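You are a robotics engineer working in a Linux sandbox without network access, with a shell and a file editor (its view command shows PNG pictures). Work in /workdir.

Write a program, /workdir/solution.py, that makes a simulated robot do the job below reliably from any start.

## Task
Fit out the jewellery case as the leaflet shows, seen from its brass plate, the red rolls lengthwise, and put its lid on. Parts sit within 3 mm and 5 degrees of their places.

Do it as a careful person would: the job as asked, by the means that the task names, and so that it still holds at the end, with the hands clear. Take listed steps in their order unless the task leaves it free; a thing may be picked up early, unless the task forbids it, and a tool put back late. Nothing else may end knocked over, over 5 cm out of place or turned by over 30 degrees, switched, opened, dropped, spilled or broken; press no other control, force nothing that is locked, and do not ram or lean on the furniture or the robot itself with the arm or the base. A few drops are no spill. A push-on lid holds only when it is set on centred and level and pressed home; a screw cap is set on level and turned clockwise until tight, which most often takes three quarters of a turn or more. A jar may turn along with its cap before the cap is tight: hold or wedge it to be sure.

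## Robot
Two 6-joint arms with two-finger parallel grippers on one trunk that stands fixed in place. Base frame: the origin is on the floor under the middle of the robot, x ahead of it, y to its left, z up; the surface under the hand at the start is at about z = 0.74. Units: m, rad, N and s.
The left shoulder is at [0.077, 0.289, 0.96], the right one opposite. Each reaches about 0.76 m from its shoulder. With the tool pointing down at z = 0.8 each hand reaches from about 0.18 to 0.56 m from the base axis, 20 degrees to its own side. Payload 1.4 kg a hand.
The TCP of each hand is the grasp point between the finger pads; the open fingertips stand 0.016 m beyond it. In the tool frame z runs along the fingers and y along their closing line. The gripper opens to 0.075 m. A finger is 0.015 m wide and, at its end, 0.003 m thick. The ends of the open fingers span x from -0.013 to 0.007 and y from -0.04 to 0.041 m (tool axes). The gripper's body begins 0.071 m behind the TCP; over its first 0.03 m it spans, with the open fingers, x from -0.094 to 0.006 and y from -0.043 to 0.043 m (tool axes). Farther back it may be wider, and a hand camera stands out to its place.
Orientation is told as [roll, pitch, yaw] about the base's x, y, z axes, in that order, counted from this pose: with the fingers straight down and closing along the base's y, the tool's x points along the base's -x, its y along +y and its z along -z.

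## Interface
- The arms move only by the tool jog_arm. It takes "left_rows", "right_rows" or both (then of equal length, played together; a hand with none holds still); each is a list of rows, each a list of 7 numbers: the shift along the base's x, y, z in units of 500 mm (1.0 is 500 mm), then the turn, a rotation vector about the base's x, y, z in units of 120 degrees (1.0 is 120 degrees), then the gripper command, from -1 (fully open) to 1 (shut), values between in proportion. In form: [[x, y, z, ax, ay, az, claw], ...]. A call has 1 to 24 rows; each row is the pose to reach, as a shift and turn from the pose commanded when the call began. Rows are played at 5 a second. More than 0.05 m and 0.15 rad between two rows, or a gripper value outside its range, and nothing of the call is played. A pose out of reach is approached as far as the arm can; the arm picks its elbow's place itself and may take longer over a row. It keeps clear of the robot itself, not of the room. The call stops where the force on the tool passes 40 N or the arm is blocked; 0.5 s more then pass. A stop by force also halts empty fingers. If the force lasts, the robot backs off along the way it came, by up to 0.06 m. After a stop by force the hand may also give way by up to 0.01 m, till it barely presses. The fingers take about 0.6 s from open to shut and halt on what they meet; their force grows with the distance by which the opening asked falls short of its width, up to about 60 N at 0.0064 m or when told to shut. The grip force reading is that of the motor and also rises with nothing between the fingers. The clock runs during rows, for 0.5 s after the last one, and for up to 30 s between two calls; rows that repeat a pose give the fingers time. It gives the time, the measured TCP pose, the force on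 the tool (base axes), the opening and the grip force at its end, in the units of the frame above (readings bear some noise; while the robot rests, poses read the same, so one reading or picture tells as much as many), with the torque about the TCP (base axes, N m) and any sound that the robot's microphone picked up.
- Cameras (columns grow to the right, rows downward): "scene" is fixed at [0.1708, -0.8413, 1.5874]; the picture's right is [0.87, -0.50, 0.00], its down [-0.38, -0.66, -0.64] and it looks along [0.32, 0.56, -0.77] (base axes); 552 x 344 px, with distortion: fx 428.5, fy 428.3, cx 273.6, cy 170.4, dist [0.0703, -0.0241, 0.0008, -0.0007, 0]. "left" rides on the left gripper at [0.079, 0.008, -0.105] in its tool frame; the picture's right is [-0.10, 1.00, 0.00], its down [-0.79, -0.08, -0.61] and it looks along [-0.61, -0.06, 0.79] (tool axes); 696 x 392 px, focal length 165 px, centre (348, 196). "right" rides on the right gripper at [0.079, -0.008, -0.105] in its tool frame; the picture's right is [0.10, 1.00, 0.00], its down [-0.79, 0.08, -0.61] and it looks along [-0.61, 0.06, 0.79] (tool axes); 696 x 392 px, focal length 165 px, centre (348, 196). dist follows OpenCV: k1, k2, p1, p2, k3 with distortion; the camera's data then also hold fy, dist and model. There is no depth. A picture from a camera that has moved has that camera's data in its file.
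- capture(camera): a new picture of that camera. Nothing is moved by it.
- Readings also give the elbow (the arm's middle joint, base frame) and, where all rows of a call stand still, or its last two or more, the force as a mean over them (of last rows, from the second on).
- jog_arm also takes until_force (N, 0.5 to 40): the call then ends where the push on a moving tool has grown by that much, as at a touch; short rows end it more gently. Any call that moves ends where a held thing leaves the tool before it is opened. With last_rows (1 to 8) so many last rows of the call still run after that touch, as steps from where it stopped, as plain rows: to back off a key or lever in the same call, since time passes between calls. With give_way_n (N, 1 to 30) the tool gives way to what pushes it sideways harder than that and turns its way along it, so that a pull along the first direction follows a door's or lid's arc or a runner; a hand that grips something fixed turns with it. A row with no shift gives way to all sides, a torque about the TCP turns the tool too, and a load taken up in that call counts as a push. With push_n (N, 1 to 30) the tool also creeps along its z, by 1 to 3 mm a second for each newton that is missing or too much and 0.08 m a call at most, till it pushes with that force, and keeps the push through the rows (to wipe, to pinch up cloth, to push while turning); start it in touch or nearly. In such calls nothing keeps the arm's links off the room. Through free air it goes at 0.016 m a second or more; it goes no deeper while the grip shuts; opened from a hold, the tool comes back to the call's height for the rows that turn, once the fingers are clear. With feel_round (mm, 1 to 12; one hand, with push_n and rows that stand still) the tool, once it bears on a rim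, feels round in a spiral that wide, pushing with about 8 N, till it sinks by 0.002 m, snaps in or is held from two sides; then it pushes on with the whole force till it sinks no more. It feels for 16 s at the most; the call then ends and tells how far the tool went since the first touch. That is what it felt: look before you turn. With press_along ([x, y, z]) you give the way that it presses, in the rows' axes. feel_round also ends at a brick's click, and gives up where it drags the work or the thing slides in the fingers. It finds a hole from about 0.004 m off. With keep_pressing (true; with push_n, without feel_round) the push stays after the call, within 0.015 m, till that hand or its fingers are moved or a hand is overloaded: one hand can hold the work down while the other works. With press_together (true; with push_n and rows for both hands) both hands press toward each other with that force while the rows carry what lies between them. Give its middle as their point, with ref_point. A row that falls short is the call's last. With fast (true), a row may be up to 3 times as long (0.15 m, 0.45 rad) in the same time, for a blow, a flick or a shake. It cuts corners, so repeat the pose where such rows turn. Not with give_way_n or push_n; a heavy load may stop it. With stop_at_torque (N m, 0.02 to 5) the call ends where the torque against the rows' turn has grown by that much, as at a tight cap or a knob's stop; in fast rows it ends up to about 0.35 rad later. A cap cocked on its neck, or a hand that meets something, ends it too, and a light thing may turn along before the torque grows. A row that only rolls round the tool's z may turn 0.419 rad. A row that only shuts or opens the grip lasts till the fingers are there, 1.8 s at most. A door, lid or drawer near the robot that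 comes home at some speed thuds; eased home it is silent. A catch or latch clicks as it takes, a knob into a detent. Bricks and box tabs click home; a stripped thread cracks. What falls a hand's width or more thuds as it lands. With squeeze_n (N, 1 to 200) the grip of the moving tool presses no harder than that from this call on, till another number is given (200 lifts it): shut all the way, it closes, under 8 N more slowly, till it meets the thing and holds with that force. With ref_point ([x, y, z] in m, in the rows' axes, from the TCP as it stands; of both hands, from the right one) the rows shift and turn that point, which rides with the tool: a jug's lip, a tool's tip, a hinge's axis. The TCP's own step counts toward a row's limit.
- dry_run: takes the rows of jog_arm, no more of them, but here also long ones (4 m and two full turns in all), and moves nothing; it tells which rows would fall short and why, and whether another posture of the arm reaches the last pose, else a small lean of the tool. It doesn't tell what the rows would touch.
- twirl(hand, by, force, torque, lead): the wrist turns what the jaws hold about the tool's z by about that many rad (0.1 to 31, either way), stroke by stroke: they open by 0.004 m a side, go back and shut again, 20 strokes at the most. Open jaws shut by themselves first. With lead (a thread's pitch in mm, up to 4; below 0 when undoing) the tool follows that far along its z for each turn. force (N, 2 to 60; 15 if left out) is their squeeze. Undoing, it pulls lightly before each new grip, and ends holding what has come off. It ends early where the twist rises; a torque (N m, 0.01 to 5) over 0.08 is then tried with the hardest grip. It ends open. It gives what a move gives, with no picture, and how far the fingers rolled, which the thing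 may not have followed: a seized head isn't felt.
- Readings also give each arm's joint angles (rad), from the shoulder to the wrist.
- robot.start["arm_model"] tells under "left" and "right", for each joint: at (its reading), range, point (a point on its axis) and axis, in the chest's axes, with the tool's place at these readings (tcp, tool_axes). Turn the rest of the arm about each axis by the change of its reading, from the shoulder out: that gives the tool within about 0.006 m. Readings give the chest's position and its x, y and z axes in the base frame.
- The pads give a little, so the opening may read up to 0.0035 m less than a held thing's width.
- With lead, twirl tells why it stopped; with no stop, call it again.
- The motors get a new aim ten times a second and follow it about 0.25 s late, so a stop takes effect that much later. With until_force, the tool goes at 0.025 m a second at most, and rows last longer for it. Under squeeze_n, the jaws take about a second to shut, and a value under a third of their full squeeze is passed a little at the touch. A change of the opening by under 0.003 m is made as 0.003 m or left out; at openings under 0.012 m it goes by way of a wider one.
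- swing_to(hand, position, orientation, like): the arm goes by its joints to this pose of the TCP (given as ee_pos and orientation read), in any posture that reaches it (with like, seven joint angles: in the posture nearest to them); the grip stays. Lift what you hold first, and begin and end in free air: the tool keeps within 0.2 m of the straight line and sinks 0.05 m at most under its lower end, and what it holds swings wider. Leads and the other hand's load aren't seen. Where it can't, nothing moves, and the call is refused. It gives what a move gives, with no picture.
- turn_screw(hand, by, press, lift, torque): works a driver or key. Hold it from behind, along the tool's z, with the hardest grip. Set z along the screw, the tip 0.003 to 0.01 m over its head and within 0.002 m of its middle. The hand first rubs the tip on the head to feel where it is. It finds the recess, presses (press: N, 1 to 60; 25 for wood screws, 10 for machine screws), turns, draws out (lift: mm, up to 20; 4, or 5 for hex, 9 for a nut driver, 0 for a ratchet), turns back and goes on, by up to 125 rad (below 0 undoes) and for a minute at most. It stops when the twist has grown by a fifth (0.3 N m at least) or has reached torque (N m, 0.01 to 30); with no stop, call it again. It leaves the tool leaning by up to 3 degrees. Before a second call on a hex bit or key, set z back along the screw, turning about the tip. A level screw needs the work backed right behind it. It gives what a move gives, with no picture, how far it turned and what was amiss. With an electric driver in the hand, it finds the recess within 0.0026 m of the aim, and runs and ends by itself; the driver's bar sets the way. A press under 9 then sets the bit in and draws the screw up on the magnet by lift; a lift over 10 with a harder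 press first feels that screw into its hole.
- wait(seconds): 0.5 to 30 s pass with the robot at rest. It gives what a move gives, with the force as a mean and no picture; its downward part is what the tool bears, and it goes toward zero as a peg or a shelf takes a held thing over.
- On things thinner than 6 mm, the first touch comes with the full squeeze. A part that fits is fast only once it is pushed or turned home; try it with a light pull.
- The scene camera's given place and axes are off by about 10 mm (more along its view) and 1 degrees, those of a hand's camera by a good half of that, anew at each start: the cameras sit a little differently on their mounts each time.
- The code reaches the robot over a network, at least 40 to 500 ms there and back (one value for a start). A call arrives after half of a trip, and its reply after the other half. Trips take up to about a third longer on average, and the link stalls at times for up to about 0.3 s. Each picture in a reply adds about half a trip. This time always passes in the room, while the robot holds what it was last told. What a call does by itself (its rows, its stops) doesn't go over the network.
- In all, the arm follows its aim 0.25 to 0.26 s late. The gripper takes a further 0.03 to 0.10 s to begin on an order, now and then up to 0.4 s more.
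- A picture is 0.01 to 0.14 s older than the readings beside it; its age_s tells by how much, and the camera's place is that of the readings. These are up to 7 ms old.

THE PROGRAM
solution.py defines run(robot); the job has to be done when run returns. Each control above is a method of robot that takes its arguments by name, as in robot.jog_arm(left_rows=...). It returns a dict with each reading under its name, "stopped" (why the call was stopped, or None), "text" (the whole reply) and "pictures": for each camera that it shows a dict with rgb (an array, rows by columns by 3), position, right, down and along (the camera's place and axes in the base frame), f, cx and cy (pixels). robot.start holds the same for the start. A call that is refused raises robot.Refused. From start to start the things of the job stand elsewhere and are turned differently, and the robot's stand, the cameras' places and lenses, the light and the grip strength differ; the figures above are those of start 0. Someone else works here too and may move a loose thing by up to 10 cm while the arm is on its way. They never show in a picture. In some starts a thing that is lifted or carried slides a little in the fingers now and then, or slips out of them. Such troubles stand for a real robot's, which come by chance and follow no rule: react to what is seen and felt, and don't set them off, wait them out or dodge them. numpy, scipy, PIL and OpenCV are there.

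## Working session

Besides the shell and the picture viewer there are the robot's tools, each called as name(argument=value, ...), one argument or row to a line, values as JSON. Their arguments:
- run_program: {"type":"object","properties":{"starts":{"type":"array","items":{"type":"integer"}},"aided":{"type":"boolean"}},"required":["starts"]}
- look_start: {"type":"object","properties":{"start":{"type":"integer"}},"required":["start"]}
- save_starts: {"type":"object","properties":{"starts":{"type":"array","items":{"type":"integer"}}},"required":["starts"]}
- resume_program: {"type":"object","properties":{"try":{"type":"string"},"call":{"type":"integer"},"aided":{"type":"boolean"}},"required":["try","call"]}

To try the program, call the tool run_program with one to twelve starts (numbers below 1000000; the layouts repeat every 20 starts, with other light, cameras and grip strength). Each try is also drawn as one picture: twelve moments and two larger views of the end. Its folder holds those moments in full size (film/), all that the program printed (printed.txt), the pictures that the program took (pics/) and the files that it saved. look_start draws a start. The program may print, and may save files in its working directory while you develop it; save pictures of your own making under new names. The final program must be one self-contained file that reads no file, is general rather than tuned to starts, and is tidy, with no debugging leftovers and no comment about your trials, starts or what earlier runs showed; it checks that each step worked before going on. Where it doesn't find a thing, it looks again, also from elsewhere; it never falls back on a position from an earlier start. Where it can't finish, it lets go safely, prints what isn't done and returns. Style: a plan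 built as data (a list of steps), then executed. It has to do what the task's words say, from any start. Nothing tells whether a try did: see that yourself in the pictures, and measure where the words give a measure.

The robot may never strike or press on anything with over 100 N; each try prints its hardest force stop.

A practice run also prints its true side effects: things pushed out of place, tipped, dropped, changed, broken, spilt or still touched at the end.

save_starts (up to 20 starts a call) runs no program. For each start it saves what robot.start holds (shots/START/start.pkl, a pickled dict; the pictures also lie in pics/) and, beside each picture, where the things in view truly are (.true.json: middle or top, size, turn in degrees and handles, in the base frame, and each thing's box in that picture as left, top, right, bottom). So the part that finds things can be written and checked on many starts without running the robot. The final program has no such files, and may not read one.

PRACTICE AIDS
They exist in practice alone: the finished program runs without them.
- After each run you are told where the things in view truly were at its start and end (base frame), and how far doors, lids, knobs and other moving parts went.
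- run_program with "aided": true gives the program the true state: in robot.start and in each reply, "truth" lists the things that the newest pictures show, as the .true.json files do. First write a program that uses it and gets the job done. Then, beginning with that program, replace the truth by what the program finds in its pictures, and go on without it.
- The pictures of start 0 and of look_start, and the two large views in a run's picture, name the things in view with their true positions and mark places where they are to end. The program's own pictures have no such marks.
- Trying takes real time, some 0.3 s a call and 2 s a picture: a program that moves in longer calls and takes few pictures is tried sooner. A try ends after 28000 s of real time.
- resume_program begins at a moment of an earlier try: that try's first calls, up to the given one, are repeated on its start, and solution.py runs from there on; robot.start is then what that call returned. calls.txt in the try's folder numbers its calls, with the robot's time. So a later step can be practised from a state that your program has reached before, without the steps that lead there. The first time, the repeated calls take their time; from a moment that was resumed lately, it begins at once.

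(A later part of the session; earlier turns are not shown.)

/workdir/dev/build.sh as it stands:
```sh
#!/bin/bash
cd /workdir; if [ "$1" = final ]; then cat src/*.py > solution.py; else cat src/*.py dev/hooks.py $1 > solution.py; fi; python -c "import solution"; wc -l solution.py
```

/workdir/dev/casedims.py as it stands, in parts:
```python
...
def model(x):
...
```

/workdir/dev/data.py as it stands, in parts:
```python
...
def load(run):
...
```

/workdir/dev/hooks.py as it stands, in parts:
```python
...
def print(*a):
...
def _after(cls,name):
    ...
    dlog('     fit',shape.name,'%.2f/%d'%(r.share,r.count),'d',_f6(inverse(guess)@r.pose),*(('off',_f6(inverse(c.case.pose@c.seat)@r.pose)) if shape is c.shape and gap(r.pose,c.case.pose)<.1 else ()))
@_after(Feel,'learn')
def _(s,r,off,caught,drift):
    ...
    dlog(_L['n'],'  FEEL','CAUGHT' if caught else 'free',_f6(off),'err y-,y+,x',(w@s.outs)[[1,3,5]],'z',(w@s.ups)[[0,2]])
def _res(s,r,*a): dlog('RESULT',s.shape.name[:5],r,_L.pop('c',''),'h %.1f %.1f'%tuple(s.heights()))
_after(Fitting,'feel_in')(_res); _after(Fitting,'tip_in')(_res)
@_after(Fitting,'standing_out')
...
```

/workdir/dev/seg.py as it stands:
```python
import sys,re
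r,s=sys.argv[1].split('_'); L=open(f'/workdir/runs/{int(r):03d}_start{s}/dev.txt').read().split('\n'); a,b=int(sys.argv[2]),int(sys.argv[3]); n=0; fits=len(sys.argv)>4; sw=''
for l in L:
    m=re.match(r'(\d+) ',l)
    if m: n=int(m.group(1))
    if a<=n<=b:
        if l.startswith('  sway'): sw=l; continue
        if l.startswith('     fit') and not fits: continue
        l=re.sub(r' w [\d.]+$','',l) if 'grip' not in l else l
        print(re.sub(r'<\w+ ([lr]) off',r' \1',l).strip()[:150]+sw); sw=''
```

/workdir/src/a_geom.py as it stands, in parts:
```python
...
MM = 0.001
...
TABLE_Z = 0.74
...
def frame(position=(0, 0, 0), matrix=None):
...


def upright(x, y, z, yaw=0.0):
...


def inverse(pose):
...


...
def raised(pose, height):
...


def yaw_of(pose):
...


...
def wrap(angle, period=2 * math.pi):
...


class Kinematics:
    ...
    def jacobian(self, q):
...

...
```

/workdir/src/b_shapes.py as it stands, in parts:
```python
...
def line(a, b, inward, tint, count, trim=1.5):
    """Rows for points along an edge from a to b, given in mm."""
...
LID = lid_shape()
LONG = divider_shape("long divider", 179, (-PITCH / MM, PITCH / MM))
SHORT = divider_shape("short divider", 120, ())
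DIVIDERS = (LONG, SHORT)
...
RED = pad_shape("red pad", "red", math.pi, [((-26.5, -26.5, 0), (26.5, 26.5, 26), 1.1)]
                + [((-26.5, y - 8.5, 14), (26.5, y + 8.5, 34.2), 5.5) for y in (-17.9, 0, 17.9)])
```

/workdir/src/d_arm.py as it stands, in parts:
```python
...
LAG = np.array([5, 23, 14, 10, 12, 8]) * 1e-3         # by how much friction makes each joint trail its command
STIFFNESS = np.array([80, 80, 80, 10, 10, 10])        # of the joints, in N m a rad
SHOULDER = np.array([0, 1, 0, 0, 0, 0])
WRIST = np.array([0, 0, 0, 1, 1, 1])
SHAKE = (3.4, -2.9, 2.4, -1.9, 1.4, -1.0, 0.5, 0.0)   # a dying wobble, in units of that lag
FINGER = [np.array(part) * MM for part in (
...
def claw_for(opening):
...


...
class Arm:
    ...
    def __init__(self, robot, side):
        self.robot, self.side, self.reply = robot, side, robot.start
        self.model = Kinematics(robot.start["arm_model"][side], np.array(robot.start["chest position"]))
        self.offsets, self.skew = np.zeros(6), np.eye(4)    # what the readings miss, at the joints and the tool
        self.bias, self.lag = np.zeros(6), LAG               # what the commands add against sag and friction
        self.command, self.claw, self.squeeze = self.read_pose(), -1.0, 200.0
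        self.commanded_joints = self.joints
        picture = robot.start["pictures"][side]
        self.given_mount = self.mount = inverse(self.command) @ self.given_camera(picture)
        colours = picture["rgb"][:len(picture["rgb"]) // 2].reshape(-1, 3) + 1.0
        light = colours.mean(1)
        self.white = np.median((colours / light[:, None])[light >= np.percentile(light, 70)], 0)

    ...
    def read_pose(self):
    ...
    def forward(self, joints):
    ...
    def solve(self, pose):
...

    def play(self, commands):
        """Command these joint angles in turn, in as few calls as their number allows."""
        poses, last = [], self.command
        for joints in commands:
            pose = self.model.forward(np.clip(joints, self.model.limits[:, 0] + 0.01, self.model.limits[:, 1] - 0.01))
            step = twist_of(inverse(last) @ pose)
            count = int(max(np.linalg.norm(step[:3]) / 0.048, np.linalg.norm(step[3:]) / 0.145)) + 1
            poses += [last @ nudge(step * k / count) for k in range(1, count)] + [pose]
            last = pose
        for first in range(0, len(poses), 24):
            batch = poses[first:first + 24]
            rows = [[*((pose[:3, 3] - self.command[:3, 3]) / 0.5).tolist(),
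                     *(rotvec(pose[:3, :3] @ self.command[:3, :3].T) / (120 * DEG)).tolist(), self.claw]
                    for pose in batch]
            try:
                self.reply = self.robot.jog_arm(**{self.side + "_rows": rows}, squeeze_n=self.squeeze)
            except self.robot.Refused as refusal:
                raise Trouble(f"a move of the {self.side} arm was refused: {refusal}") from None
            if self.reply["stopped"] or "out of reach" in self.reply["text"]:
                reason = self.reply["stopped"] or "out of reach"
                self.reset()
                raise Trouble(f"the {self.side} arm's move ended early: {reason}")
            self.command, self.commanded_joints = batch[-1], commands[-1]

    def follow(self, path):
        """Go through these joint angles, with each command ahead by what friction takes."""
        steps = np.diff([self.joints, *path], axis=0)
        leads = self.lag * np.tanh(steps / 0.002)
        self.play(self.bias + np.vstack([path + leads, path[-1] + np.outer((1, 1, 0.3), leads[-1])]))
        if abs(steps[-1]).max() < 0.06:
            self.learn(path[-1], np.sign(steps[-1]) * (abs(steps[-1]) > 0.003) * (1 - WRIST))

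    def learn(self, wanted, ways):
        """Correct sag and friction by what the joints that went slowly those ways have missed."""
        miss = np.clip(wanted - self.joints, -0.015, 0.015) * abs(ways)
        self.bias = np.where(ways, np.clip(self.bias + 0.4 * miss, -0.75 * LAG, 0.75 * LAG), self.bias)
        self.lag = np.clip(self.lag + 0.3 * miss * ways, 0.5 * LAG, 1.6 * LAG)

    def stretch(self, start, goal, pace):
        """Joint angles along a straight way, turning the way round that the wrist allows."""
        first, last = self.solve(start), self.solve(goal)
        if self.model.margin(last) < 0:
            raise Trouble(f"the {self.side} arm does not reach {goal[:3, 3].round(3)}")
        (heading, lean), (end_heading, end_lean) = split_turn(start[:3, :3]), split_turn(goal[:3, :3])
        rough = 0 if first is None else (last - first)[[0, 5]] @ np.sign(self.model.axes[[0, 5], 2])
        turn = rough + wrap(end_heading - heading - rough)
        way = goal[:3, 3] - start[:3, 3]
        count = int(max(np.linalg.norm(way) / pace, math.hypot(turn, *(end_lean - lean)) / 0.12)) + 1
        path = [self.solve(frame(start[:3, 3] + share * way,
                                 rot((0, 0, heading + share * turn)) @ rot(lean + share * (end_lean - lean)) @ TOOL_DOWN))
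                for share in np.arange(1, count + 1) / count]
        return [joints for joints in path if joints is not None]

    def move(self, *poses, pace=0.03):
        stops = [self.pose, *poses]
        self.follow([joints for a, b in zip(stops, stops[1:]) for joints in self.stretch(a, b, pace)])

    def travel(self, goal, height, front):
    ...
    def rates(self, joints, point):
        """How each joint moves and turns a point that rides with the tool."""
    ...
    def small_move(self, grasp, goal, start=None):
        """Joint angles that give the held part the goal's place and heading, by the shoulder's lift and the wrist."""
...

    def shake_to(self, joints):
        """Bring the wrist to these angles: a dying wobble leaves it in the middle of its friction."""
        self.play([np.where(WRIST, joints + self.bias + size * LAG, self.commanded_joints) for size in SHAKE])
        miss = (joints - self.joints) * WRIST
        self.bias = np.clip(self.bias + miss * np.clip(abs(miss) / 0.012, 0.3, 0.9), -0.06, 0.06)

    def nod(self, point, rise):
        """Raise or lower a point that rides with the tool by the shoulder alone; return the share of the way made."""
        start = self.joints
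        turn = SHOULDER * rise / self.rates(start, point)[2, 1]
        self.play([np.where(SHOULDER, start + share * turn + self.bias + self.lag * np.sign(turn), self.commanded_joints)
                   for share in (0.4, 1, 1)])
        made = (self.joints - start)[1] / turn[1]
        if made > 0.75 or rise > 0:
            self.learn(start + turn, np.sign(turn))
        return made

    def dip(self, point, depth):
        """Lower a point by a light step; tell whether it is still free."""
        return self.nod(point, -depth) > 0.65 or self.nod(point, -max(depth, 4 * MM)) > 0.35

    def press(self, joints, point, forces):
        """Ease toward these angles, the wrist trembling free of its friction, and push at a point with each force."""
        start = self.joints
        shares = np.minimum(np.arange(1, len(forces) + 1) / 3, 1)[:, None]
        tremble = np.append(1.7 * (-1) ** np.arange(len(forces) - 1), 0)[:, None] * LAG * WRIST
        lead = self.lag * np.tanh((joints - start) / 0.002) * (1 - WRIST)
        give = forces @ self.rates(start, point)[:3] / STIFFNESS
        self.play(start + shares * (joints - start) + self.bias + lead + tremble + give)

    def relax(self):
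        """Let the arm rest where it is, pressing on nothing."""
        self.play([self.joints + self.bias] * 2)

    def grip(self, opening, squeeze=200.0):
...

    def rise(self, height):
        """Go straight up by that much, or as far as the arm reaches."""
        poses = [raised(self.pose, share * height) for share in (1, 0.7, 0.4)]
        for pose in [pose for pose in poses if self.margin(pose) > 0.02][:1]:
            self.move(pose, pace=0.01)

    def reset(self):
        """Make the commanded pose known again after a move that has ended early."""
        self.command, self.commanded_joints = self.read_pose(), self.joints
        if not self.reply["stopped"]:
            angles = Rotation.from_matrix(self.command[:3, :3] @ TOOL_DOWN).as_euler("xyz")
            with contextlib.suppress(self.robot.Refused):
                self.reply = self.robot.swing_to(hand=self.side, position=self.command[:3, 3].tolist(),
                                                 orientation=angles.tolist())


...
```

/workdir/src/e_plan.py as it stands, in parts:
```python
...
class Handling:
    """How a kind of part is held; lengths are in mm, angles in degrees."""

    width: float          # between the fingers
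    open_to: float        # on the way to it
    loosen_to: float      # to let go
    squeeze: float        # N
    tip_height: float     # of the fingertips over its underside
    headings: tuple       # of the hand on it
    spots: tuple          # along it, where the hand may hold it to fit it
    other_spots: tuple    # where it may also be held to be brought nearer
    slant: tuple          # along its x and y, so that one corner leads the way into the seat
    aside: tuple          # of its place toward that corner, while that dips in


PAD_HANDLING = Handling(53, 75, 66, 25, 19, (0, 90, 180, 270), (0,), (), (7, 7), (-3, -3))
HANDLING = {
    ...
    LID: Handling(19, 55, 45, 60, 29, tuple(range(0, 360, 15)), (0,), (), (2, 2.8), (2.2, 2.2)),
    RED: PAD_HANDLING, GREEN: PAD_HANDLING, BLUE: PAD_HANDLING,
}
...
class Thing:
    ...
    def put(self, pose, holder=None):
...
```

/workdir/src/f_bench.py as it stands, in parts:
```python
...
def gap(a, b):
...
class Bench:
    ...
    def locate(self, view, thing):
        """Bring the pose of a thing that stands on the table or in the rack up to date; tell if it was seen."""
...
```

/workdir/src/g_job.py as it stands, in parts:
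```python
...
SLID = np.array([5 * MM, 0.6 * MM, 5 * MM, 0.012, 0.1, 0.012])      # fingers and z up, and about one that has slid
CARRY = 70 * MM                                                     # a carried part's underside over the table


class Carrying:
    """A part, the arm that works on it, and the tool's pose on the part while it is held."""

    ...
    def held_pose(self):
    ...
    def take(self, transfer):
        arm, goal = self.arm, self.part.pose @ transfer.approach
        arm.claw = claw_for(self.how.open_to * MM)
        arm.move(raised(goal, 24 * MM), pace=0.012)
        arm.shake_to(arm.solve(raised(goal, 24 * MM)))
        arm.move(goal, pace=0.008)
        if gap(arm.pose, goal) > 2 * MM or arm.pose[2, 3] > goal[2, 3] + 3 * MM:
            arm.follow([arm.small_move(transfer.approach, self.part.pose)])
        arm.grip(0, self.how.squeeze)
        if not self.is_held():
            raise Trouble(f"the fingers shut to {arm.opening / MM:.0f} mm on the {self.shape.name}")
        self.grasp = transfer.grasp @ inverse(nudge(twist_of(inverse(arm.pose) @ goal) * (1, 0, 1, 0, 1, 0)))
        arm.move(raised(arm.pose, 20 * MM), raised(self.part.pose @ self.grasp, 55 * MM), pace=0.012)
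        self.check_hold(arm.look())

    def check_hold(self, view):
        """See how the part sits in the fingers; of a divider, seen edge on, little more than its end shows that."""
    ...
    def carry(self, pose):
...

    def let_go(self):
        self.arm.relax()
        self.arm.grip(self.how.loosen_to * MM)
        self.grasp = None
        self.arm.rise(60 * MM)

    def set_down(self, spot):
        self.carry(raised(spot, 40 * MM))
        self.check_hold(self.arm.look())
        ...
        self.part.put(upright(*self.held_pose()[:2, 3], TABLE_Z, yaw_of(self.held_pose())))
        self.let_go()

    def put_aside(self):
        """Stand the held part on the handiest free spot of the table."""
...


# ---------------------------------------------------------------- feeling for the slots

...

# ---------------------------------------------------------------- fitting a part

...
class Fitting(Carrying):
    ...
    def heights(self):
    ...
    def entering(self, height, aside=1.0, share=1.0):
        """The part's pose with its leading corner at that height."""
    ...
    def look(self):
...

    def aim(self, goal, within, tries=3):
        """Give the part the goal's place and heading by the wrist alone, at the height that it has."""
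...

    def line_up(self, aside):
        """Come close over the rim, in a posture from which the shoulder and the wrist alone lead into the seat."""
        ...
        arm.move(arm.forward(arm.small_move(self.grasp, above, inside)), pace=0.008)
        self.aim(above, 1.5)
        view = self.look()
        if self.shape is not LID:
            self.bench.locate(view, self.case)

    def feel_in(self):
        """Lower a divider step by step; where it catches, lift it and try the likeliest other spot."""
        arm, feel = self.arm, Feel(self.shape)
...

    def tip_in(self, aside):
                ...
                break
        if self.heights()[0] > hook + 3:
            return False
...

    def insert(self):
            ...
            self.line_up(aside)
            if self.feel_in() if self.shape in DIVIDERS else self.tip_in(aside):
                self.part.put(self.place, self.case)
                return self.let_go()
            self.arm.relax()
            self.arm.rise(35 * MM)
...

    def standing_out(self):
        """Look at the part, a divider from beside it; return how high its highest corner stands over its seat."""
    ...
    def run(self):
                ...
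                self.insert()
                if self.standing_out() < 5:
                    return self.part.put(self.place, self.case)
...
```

run_program(
  starts=[8,9,14],
  aided=true,
)

```text
start 8: the program ran to its end; ended at 217 s after 103 calls; force stops 0; side effects: none; picture: runs/013_start8/film.png
truly, at the start (base frame, m): walnut jewellery case middle [0.519, -0.17, 0.755], turned 7.0 degrees; long divider middle [0.578, 0.091, 0.757], turned -58.0 degrees; short divider middle [0.511, 0.049, 0.757], turned -58.0 degrees; short divider middle [0.544, 0.07, 0.757], turned -58.0 degrees; red ring pad middle [0.404, 0.224, 0.757], turned -105.0 degrees; red ring pad middle [0.322, -0.155, 0.757], turned 176.0 degrees; green brooch cushion middle [0.341, 0.076, 0.757], turned 66.0 degrees; blue stud pad middle [0.33, -0.239, 0.757], turned -161.0 degrees; blue stud pad middle [0.317, -0.024, 0.757], turned -39.0 degrees; glazed case lid middle [0.506, -0.392, 0.764], turned 90.0 degrees; divider rack middle [0.544, 0.07, 0.746], turned -58.0 degrees
truly, at the end (base frame, m): walnut jewellery case middle [0.519, -0.17, 0.755], turned 7.0 degrees; long divider middle [0.578, 0.091, 0.757], turned -58.0 degrees; short divider middle [0.511, 0.049, 0.757], turned -58.0 degrees; short divider middle [0.544, 0.07, 0.757], turned -58.0 degrees; red ring pad middle [0.404, 0.224, 0.757], turned -105.0 degrees; red ring pad middle [0.322, -0.155, 0.757], turned 176.0 degrees; green brooch cushion middle [0.341, 0.076, 0.757], turned 66.0 degrees; blue stud pad middle [0.33, -0.239, 0.757], turned -161.0 degrees; blue stud pad middle [0.317, -0.024, 0.757], turned -39.0 degrees; glazed case lid middle [0.506, -0.392, 0.764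], turned 90.0 degrees; divider rack middle [0.544, 0.07, 0.746], turned -58.0 degrees; leaflet middle [0.78, -0.084, 0.873], turned -91.0 degrees

start 9: the program ran to its end; ended at 182 s after 103 calls; force stops 0; side effects: none; picture: runs/013_start9/film.png
truly, at the start (base frame, m): walnut jewellery case middle [0.444, -0.157, 0.755], turned -87.0 degrees; long divider middle [0.501, 0.201, 0.757], turned -85.0 degrees; short divider middle [0.421, 0.194, 0.757], turned -85.0 degrees; short divider middle [0.461, 0.197, 0.757], turned -85.0 degrees; red ring pad middle [0.348, 0.06, 0.757], turned 134.0 degrees; red ring pad middle [0.303, -0.161, 0.757], turned -13.0 degrees; green brooch cushion middle [0.435, 0.001, 0.757], turned -95.0 degrees; blue stud pad middle [0.293, -0.283, 0.757], turned -90.0 degrees; blue stud pad middle [0.343, -0.368, 0.757], turned -115.0 degrees; glazed case lid middle [0.492, -0.382, 0.764], turned -95.0 degrees; divider rack middle [0.461, 0.197, 0.746], turned -85.0 degrees; green reel middle [0.32, 0.75, 0.75], turned -80.0 degrees; yellow carton middle [0.43, 0.73, 0.751], turned -95.0 degrees; leaflet middle [0.689, -0.188, 0.873], turned -88.0 degrees
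truly, at the end (base frame, m): walnut jewellery case middle [0.444, -0.157, 0.755], turned -87.0 degrees; long divider middle [0.501, 0.201, 0.757], turned -85.0 degrees; short divider middle [0.421, 0.194, 0.757], turned -85.0 degrees; short divider middle [0.461, 0.197, 0.757], turned -85.0 degrees; red ring pad middle [0.348, 0.06, 0.757], turned 134.0 degrees; red ring pad middle [0.303, -0.161, 0.757], turned -13.0 degrees; green brooch cushion middle [0.435, 0.001, 0.757], turned -95.0 degrees; blue stud pad middle [0.293, -0.283, 0.757], turned -90.0 degrees; blue stud pad middle [0.343, -0.368, 0.757], turned -115.0 degrees; glazed case lid middle [0.492, -0.382, 0.764], turned -95.0 degrees; leaflet middle [0.689, -0.188, 0.873], turned -88.0 degrees; divider rack middle [0.461, 0.197, 0.746], turned -85.0 degrees; green reel middle [0.32, 0.75, 0.75], turned -80.0 degrees; yellow carton middle [0.43, 0.73, 0.751], turned -95.0 degrees

start 14: the program ran to its end; ended at 180 s after 103 calls; force stops 0; side effects: none; picture: runs/013_start14/film.png
truly, at the start (base frame, m): walnut jewellery case middle [0.393, -0.219, 0.755], turned 88.0 degrees; long divider middle [0.553, 0.018, 0.757], turned -63.0 degrees; short divider middle [0.482, -0.019, 0.757], turned -63.0 degrees; short divider middle [0.518, -0.001, 0.757], turned -63.0 degrees; red ring pad middle [0.394, -0.02, 0.757], turned -93.0 degrees; red ring pad middle [0.265, -0.183, 0.757], turned 167.0 degrees; green brooch cushion middle [0.392, 0.184, 0.757], turned 60.0 degrees; blue stud pad middle [0.546, -0.337, 0.757], turned -104.0 degrees; blue stud pad middle [0.279, -0.052, 0.757], turned 126.0 degrees; glazed case lid middle [0.424, -0.499, 0.764], turned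 -174.0 degrees; divider rack middle [0.518, -0.001, 0.746], turned -63.0 degrees; green reel middle [0.32, 0.65, 0.75], turned -80.0 degrees; yellow carton middle [0.43, 0.63, 0.751], turned -95.0 degrees; leaflet middle [0.714, -0.215, 0.873], turned -90.0 degrees; pink postal box right front ear middle [0.253, 0.782, 0.741], turned to -0.0 degrees (shut 90.0, open 0.0); pink postal box right side middle [0.343, 0.782, 0.741], turned to 0.0 degrees (shut 90.0, open 0.0)
truly, at the end (base frame, m): walnut jewellery case middle [0.393, -0.219, 0.755], turned 88.0 degrees; long divider middle [0.553, 0.018, 0.757], turned -63.0 degrees; short divider middle [0.482, -0.019, 0.757], turned -63.0 degrees; short divider middle [0.518, -0.001, 0.757], turned -63.0 degrees; red ring pad middle [0.394, -0.02, 0.757], turned -93.0 degrees; red ring pad middle [0.265, -0.183, 0.757], turned 167.0 degrees; green brooch cushion middle [0.392, 0.184, 0.757], turned 60.0 degrees; blue stud pad middle [0.546, -0.337, 0.757], turned -104.0 degrees; blue stud pad middle [0.279, -0.052, 0.757], turned 126.0 degrees; glazed case lid middle [0.424, -0.499, 0.764], turned -174.0 degrees; divider rack middle [0.518, -0.001, 0.746], turned -63.0 degrees; leaflet middle [0.714, -0.215, 0.873], turned -90.0 degrees; green reel middle [0.32, 0.65, 0.75], turned -80.0 degrees; yellow carton middle [0.43, 0.63, 0.751], turned -95.0 degrees; pink postal box right front ear middle [0.253, 0.782, 0.741], turned to -0.0 degrees (shut 90.0, open 0.0); pink postal box right side middle [0.343, 0.782, 0.741], turned to 0.0 degrees (shut 90.0, open 0.0)
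truly, parts that move: pink postal box right front ear turns from 90 (shut) to 0 (open) degrees: -0 at the start, -0 to -0 on the way, -0 at the end; pink postal box right side turns from 90 (shut) to 0 (open) degrees: 0 at the start, 0 to 0 on the way, 0 at the end
```

```bash
cd /workdir; cat > dev/t9.py <<'E'
import pickle,numpy as np,cv2
np.set_printoptions(suppress=True,precision=2,linewidth=200)
im=np.full((720,1200,3),255,np.uint8)
for r,s in enumerate((8,9,14)):
    L=pickle.load(open(f'runs/013_start{s}/ident.pkl','rb'))
    S=[l for l in L if l[0] in('stair','hold')]
    for c,j in enumerate((1,3,4,5)):
        o=np.array([150+300*c,120+240*r]); 
        for g in range(-2,3):
            cv2.line(im,tuple(o+(g*50,-110)),tuple(o+(g*50,110)),(220,220,220)); cv2.line(im,tuple(o+(-130,g*50)),tuple(o+(130,g*50)),(220,220,220))
        P=np.array([o+(l[1][-1][j]*50,-l[2][j]*50) for l in S]).astype(np.int32)
        cv2.polylines(im,[P],False,(200,0,0)); [cv2.circle(im,tuple(p),2,(0,0,200),-1) for p in P]
    for n in ('w2','w2slow','w3'):
        E=np.array([l[2]-l[1][-1] for l in L if l[0]==n]); print(s,n,'mean',E[:,3:].mean(0),'sd',E[:,3:].std(0),'sh',E[:,1].round(2)[[0,1,2,5,11]],'el',E[[0,11],2])
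    print(' nod want',np.array([l[1][-1][1] for l in L if l[0]=='nod'])); print(' nod  got',np.array([l[2][1] for l in L if l[0]=='nod']))
cv2.imwrite('v/a.png',im)
E
python dev/t9.py
```

```text
8 w2 mean [0.13 0.11 0.12] sd [0.22 0.16 0.16] sh [0.88 0.88 0.86 0.76 0.69] el [0.05 0.04]
8 w2slow mean [-0.01  0.03 -0.12] sd [0.37 0.09 0.21] sh [0.65 0.6  0.6  0.51 0.43] el [0.07 0.12]
8 w3 mean [-0.06  0.13  0.02] sd [0.27 0.08 0.26] sh [0.45 0.45 0.36 0.38 0.32] el [0.13 0.18]
 nod want [0.64 0.5  1.32 0.86 1.51 0.72 0.91 0.27 0.89 0.09 0.89 0.73 1.42 0.73]
 nod  got [0.89 0.69 1.44 1.13 1.5  0.53 0.83 0.52 0.75 0.45 1.1  1.1  1.12 1.05]
9 w2 mean [ 0.03  0.12 -0.11] sd [0.33 0.23 0.32] sh [0.97 0.93 0.95 0.87 0.77] el [0.02 0.2 ]
9 w2slow mean [ 0.01  0.02 -0.17] sd [0.16 0.12 0.12] sh [0.79 0.76 0.73 0.62 0.56] el [0.05 0.33]
9 w3 mean [0.14 0.24 0.17] sd [0.15 0.16 0.24] sh [0.56 0.54 0.56 0.5  0.45] el [0.29 0.2 ]
 nod want [ 0.76  0.09  0.9   0.25  0.96 -0.08  0.03 -0.52  0.34 -0.26  0.4   0.12  0.76  0.36]
 nod  got [ 0.49  0.26  0.84  0.58  0.7  -0.35  0.03 -0.03  0.4  -0.03  0.49  0.44  0.75  0.66]
14 w2 mean [0.01 0.22 0.2 ] sd [0.41 0.19 0.22] sh [0.99 1.02 0.95 0.91 0.82] el [ 0.   -0.06]
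14 w2slow mean [ 0.05  0.09 -0.11] sd [0.21 0.09 0.12] sh [0.78 0.76 0.76 0.66 0.56] el [0.03 0.02]
14 w3 mean [0.24 0.16 0.23] sd [0.17 0.08 0.18] sh [0.55 0.57 0.56 0.54 0.47] el [ 0.03 -0.01]
 nod want [0.78 0.73 1.66 1.1  1.79 1.13 1.63 1.34 1.9  1.4  1.58 1.31 1.93 1.65]
 nod  got [1.13 1.03 1.68 1.41 1.91 1.25 1.9  1.53 2.06 1.15 1.68 1.6  2.04 1.97]
```

View /workdir/v/a.png

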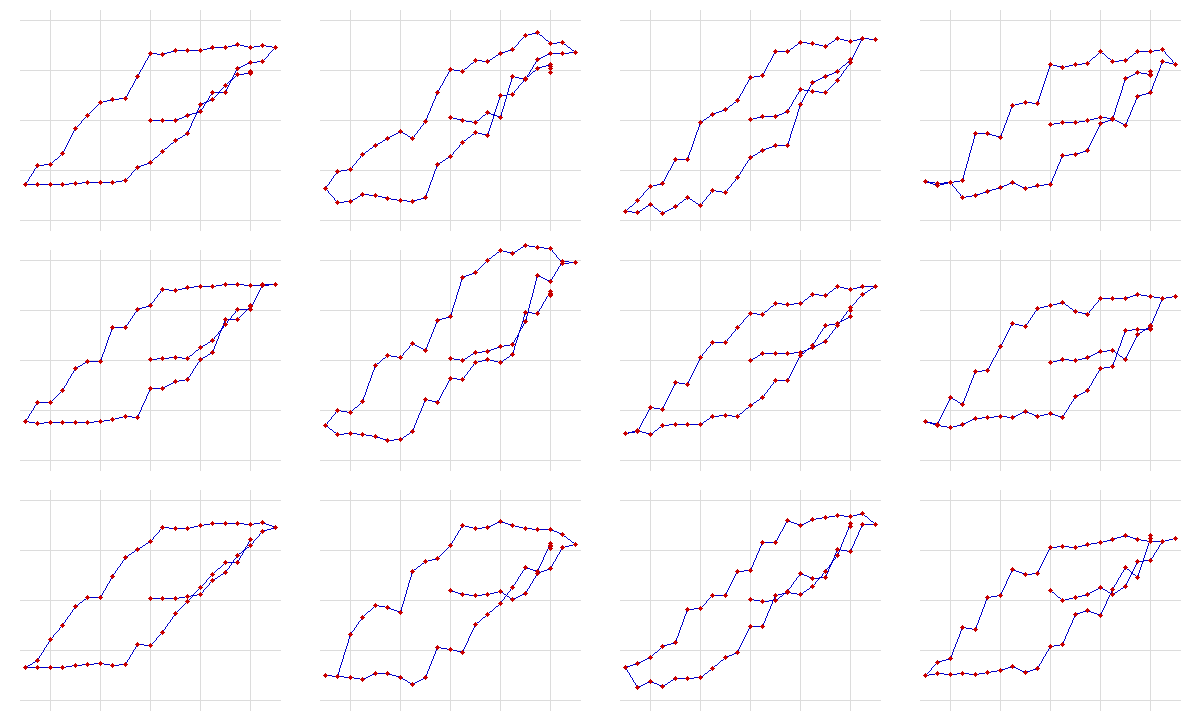

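```bash
cd /workdir; python dev/seg.py 12_5 41 47 | cut -c1-110; python dev/seg.py 12_14 444 472 | cut -c1-130; ls runs/012_start14/film | tr '\n' ' '; python dev/show.py wide 12_14 453 460
```

```text
41 set_down l [-214.1 274.2 -2.8 | -0.6 0.7 -87.8] h -2.9 -2.6 F [0 1 0]
42 nod l [-217.7 275.9 -7.8 | -1.1 1.9 -87.7] h -8.7 -6.9 F [-2  2  3]
43 nod l [-217.6 276.4 -9.4 | -1.2 2.1 -87.6] h -10.6 -8.3 F [-2  1  9]
44 nod l [-217.5 276.7 -9.6 | -1.2 2.4 -87.5] h -10.9 -8.2 F [-2  2  9]
45 relax l [-217.3 276.3 -9.6 | -1.3 2.3 -87.5] h -10.8 -8.4 F [ 0  0 -2]
46 grip l [-217.2 276.3 -9.4 | -1.4 2.3 -87.5] h -10.5 -8.4 F [ 0 -1 -1] w 22.2
47 rise<let_go l tip [-69.2   6.   73.3] F [ 0 -1 -1]
plan right cost 0.5 lean [  0. -17.] head 180 part [252.5 157.7 740.0 | -0.0 -0.0 -90.0] spot False
444 standing_out<run r tip [  3.6 -10.9  90.1] F [0 0 0]
445 look standing_out<run TRUE centre [-1.3  1.6  0.7] yaw -1 tilt 0
RESULT out -2.6
## Done: fit the blue pad, front right
===== lid cpu 49
plan right cost 0.3 lean [  0. -10.] head 270 part [417.6 -493.6 741.2 | 0.6 0.4 6.1] spot False
446 approach<run r tip [ 3.7 -0.5 84.6] F [-1  1  0]
447 look approach<run TRUE centre [-280.7  -40.8  -22.4] yaw -82 tilt 0
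448 take<run r tip [-0.4 -0.9 54.5] F [-3  1  0]
449 shake_to<take r tip [-1.3 -0.8 54.6] F [-2  0  1]
450 take<run r tip [ 0.4 -1.3 29.7] F [-1  1  1]
451 grip<take r tip [ 0.5 -1.5 30.1] F [ 0 -1 -1] w 18.8
452 take r [-279.5 -41.2 33.3 | 0.1 1.6 -82.2] h 30.2 36.4 F [ 1  0 -2]
453 look take<run TRUE centre [-280.7  -40.8   25.6] yaw -82 tilt 1
STOP stopped in row 11 (right hand): the held thing left the tool; the commanded pose is now the measured one
## Trying again: the right arm's move ended early: stopped in row 11 (right hand): the held thing left the tool; the commanded pos
455 relax r [-126.8 23.1 70.8 | -1.8 1.6 -38.4] h 66.5 75.0 F [3 0 0]
456 grip r [-126.5 23.1 70.8 | -1.8 1.6 -38.2] h 66.5 75.0 F [3 0 0] w 45.2
457 rise<let_go r tip [  2.2  -2.5 186.6] F [ 0  1 -1]
458 look_from<find_again r tip [ 13.3  -8.4 180.7] F [-2  0 -1]
459 look look_from<find_again TRUE centre [-183.9   22.6   -0.4] yaw -56 tilt 11
460 look_from<find_again r tip [  3.1 -12.4 181.5] F [0 0 0]
461 look look_from<find_again TRUE centre [-183.9   22.6   -0.4] yaw -56 tilt 11
462 look_from<find_again r tip [ 13.9   4.2 179.1] F [1 0 0]
463 look look_from<find_again TRUE centre [-183.9   22.6   -0.4] yaw -56 tilt 11
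464 park<look_from r tip [-212.3  -25.6  204. ] F [-2  1  0]
466 look_from<find_again l [310.9 -247.2 895.6 | -23.1 -36.4 -61.5] F [-2  4 -1]
467 look look_from<find_again TRUE centre [-183.9   22.6   -0.4] yaw -56 tilt 11
468 look_from<find_again l [300.4 -249.0 879.3 | -7.1 -41.4 -106.4] F [ 3 -6  0]
469 look look_from<find_again TRUE centre [-183.9   22.6   -0.4] yaw -56 tilt 11
TEXT left hand out of reach, approached as far as the arm can: row 7 (row 7: the arm is stretched; short by 0.003 m and 0.07 rad)
## Trying again: the left arm's move ended early: out of reach
472 relax<let_go r tip [-212.2  -26.4  204.2] F [2 0 1]
00_0s.png 01_48s.png 02_103s.png 03_150s.png 04_213s.png 05_298s.png 06_369s.png 07_509s.png 08_704s.png 09_920s.png 10_1022s.png 11_1139s.png Traceback (most recent call last):
  File "/workdir/dev/show.py", line 19, in <module>
    n=int(a); v=getview(run,D,n); F={}
                ~~~~~~~^^^^^^^^^
  File "/workdir/dev/show.py", line 6, in getview
    k=sorted(D['views']).index(n); fs=sorted(f for f in glob.glob(f'runs/{run}/pics/*.png') if not os.path.basename(f).startswith('000')); d=D['views'][n]
ValueError: 460 is not in list
```

```bash
cd /workdir; python dev/show.py wide raw 12_14 459 461 12_5 52 56
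```

```text
(no output)
```

View /workdir/v/a.png

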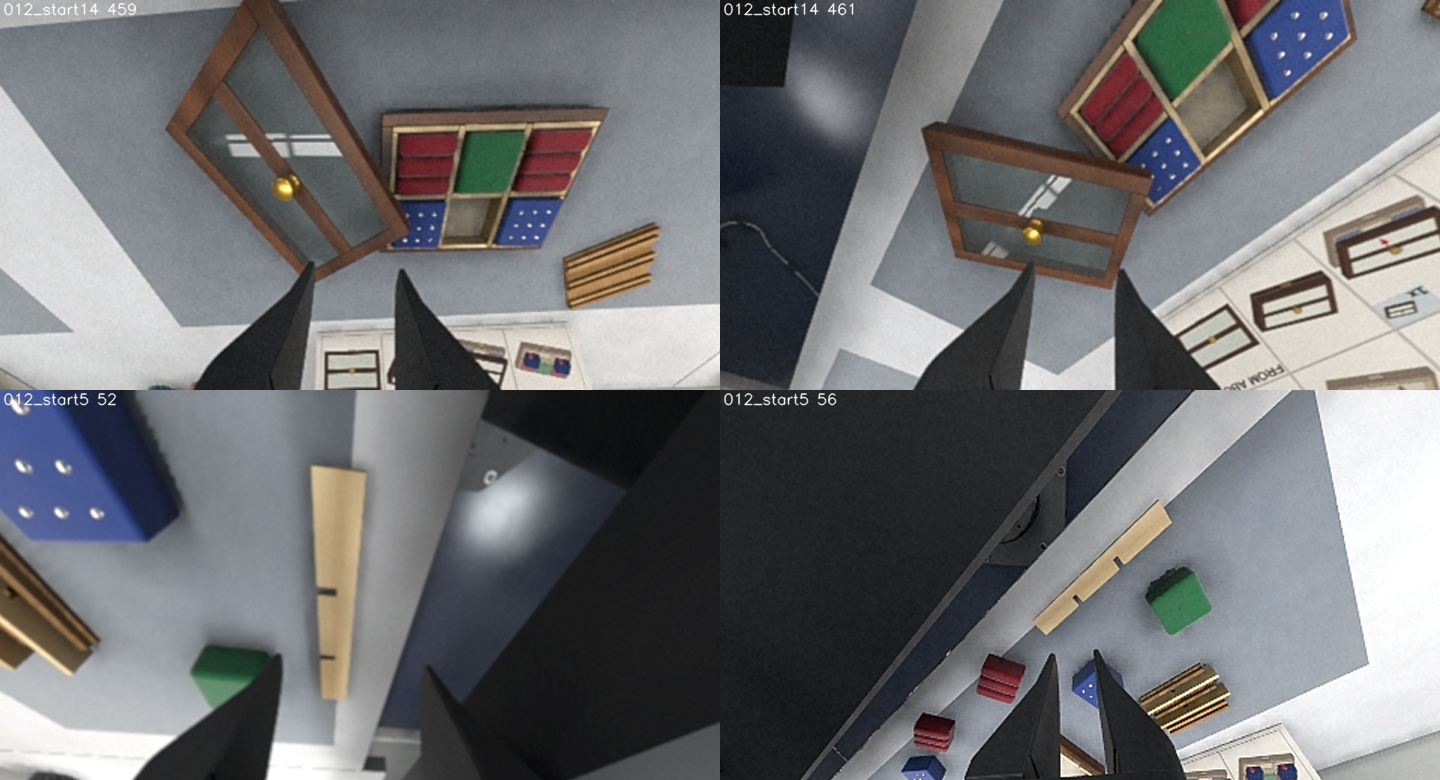

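```bash
cd /workdir; mkdir -p dev/old12; cp src/*.py dev/hooks.py dev/old12/; grep -l "left the tool" runs/*/dev.txt; python - <<'E'
p='src/d_arm.py'; s=open(p).read()
def rep(a,b,new):
    global s
    i=s.index(a); j=s.index(b,i); s=s[:i]+new+s[j:]
s=s.replace("SHAKE = (3.4, -2.9, 2.4, -1.9, 1.4, -1.0, 0.5, 0.0)   # a dying wobble, in units of that lag",
 "SHAKE = np.repeat((2.0, -1.7, 1.4, -1.2, 1.0, -0.8, 0.0), 2)    # a dying wobble, in units of that lag")
s=s.replace("""        self.command, self.claw, self.squeeze = self.read_pose(), -1.0, 200.0
        self.commanded_joints = self.joints
""","""        self.command, self.claw, self.squeeze, self.load = self.read_pose(), -1.0, 200.0, 0.0
""")
rep('    def play(self','            step = twist_of','''    def play(self, commands):
        """Command these joint angles in turn, with sag made up for, in as few calls as their number allows."""
        poses, last = [], self.command
        for joints in commands:
            joints = joints + self.bias + self.load * self.model.jacobian(joints)[2] / STIFFNESS
            pose = self.model.forward(np.clip(joints, self.model.limits[:, 0] + 0.01, self.model.limits[:, 1] - 0.01))
''')
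s=s.replace("            self.command, self.commanded_joints = batch[-1], commands[-1]\n","            self.command = batch[-1]\n")
rep('    def follow(self','    def stretch(','''    def follow(self, path):
        """Go through these joint angles, with each command ahead by what friction takes."""
        leads = self.lag * np.tanh(np.diff([self.joints, *path], axis=0) / 0.002)
        self.play(np.vstack([path + leads, path[-1] + np.outer((1, 1, 0), leads[-1])]))

    def learn(self, path):
        """Correct sag and friction by what the joints have missed that went slowly but far along this path."""
        if len(path) > 2 and abs(path[-1] - path[-2]).max() < 0.06:
            way = path[-1] - path[-3]
            ways = np.sign(way) * (abs(way) > LAG) * (1 - WRIST)
            miss = np.clip(path[-1] - self.joints, -0.012, 0.012) * abs(ways)
            self.bias = np.where(ways, np.clip(self.bias + 0.25 * miss, -0.5 * LAG, 0.5 * LAG), self.bias)
            self.lag = np.clip(self.lag + 0.25 * miss * ways, 0.6 * LAG, 1.5 * LAG)

''')
s=s.replace("""        self.follow([joints for a, b in zip(stops, stops[1:]) for joints in self.stretch(a, b, pace)])
""","""        path = [joints for a, b in zip(stops, stops[1:]) for joints in self.stretch(a, b, pace)]
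        self.follow(path)
        self.learn(path)
""")
rep('    def shake_to(self','    def rise(','''    def shake_to(self, joints):
        """Bring the wrist to these angles in free air: a dying wobble leaves it in the middle of its friction."""
        self.play(np.where(WRIST, joints + np.outer(SHAKE, LAG), self.joints))
        miss = (joints - self.joints) * WRIST
        self.bias = np.clip(self.bias + miss * np.clip(abs(miss) / 0.012, 0.2, 0.7), -2 * LAG, 2 * LAG)

    def lower(self, point, depth):
        """Lower a point that rides with the tool by the shoulder alone: that far, or till it rests on something."""
        start = self.joints
        rate = -self.rates(start, point)[2, 1]
        turn, lead = SHOULDER * depth / rate, SHOULDER * self.lag * np.sign(rate)
        self.play(start + lead + np.outer((0.25, 0.5, 0.75, 1, 1, 1), turn))
        if (start + turn - self.joints)[1] * rate > 3 * MM:
            self.play(start + turn + np.outer((1.3, 1.6, 1.6), lead))
        self.relax()

    def press(self, joints, point, forces):
        """Ease toward these angles, the wrist trembling free of its friction, and push at a point with each force."""
        start = self.joints
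        shares = np.minimum(np.arange(1, len(forces) + 1) / 3, 1)[:, None]
        tremble = np.append(1.7 * (-1) ** np.arange(len(forces) - 1), 0)[:, None] * LAG * WRIST
        lead = self.lag * np.tanh((joints - start) / 0.002) * (1 - WRIST)
        give = forces @ self.rates(start, point)[:3] / STIFFNESS
        self.play(start + shares * (joints - start) + lead + tremble + give)

    def relax(self):
        """Let the arm rest where it is, pressing on nothing."""
        self.play([self.joints] * 2)

    def grip(self, opening, squeeze=200.0, load=0.0):
        self.claw, self.squeeze, self.load = claw_for(opening), squeeze, load
        self.play([self.joints] * 7)

''')
s=s.replace("        self.command, self.commanded_joints = self.read_pose(), self.joints\n","        self.command = self.read_pose()\n")
open(p,'w').write(s)

p='src/e_plan.py'; s=open(p).read()
s=s.replace("    squeeze: float        # N\n","    squeeze: float        # N\n    weight: float         # N\n")
rep('PAD_HANDLING =','    RED: PAD','''PAD_HANDLING = Handling(53, 75, 66, 25, 0.2, 19, (0, 90, 180, 270), (0,), (), (7, 7), (-3, -3))
HANDLING = {
    LONG: Handling(5, 30, 22, 60, 0.1, 11, (0, 180), (-14, -8, -46), (-74, -60, 0, 14, 46), (0, 0), (-1, 0)),
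    SHORT: Handling(5, 30, 22, 60, 0.1, 11, (0, 180), (22, -24, -32), (-46, 0), (0, 0), (-1, 0)),
    LID: Handling(19, 55, 45, 60, 2.3, 29, tuple(range(0, 360, 15)), (0,), (), (2, 2.8), (2.2, 2.2)),
''')
open(p,'w').write(s)

p='src/g_job.py'; s=open(p).read()
s=s.replace("arm.grip(0, self.how.squeeze)","arm.grip(0, self.how.squeeze, self.how.weight)")
rep('    def let_go(self','    def put_aside','''    def let_go(self, opening):
        self.arm.relax()
        self.arm.grip(opening)
        self.grasp = None
        self.arm.rise(60 * MM)

    def set_down(self, spot):
        arm = self.arm
        self.carry(raised(spot, 40 * MM))
        self.check_hold(arm.look())
        standing = arm.solve(spot @ self.grasp)
        arm.move(arm.forward(arm.small_move(self.grasp, raised(spot, 12 * MM), standing)), pace=0.008)
        arm.shake_to(arm.small_move(self.grasp, spot))
        arm.lower(self.held_pose()[:3, 3], (self.held_pose() - spot)[2, 3] + 2 * MM)
        self.part.put(upright(*self.held_pose()[:2, 3], TABLE_Z, yaw_of(self.held_pose())))
        if self.shape in DIVIDERS:
            arm.grip(FORK)
        self.let_go(max(self.how.open_to * MM, 45 * MM))

''')
rep('# ---------------------------------------------------------------- feeling','# ---------------------------------------------------------------- fitting','')
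s=s.replace("over the table\n\n\nclass Carrying","over the table\nFORK = 7.5 * MM                                                     # fingers this far apart only guide a divider\n\n\nclass Carrying")
rep('    def aim(self','    def line_up','''    def aim(self, goal, within):
        """Set the wrist so that the shoulder alone brings the part to the goal."""
        for _ in range(3):
            joints = self.arm.small_move(self.grasp, goal)
            landing = self.arm.forward(np.where(SHOULDER, joints, self.arm.joints)) @ inverse(self.grasp)
            swing = abs(wrap(yaw_of(goal) - yaw_of(landing))) * self.shape.size[0] / 2
            if math.hypot(gap(landing, goal), swing) < within * MM:
                return
            self.arm.shake_to(joints)

    def lower_to(self, height):
        self.arm.lower(self.held_pose()[:3, 3], (self.heights()[0] - height) * MM)

''')
s=s.replace("        self.aim(above, 1.5)\n","        self.aim(self.entering(self.rim, aside), 2.0)\n")
s=s.replace("""            self.bench.locate(view, self.case)

    def feel_in""","""            self.bench.locate(view, self.case)
        self.aim(self.entering(self.rim, aside), 0.9)

    def feel_in""")
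rep('    def feel_in(self','        if self.heights()[0] > hook + 3','''    def sway(self, start, end, width):
        """Go from one pose of the part to another, the wrist swinging that many mm to each side."""
        arm, path = self.arm, []
        first, last = (arm.small_move(self.grasp, pose) for pose in (start, end))
        swing = (arm.small_move(self.grasp, end @ frame((0, width * MM, 0))) - last) * WRIST
        for share in np.arange(1, 21) / 20:
            path.append(first + share * (last - first) + swing * math.sin(5 * math.pi * share))
        arm.follow(path)

    def drop_in(self, aside):
        """Rest a divider on the rim and sway it between loose fingers, till its own weight takes it into the slots."""
        self.lower_to(self.rim)
        self.arm.grip(FORK)
        low = self.entering(5, aside)
        self.sway(self.entering(self.rim - 5, aside), low, 4.5)
        self.sway(low, low, 4.5)
        self.sway(low, self.entering(5, -3), 4.0)
        return True

    def tip_in(self):
        """Dip the leading corner in, push it snug, and level the part out on its way down."""
        arm, hook = self.arm, self.rim - 5.5
        home, safe = (-1, 5) if self.shape is LID else (8, 20)
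        self.lower_to(hook - 1.5)
''')
s=s.replace("if self.feel_in() if self.shape in DIVIDERS else self.tip_in(aside):","if self.drop_in(aside) if self.shape in DIVIDERS else self.tip_in():")
s=s.replace("                return self.let_go()\n","                return self.let_go(self.how.loosen_to * MM)\n").replace("            self.let_go()\n","            self.let_go(self.how.open_to * MM)\n")
s=s.replace("if self.standing_out() < 5:","if self.standing_out() < 6:")
open(p,'w').write(s)

p='dev/hooks.py'; s=open(p).read()
rep("@_after(Feel,'learn')","def _res","")
s=s.replace("'feel_in'","'drop_in'")
open(p,'w').write(s)
E
cat > dev/fork.py <<'E'
@_after(Fitting,'sway')
def _(s,r,*a): s.arm.look()
@_after(Arm,'grip')
def _(s,r,op,*a):
    if op==FORK: s.look()
_mp=make_plan
def make_plan(): return _mp()[:5]
E
bash dev/build.sh dev/fork.py
```

```text
runs/010_start14/dev.txt
runs/012_start14/dev.txt
1618 solution.py
```

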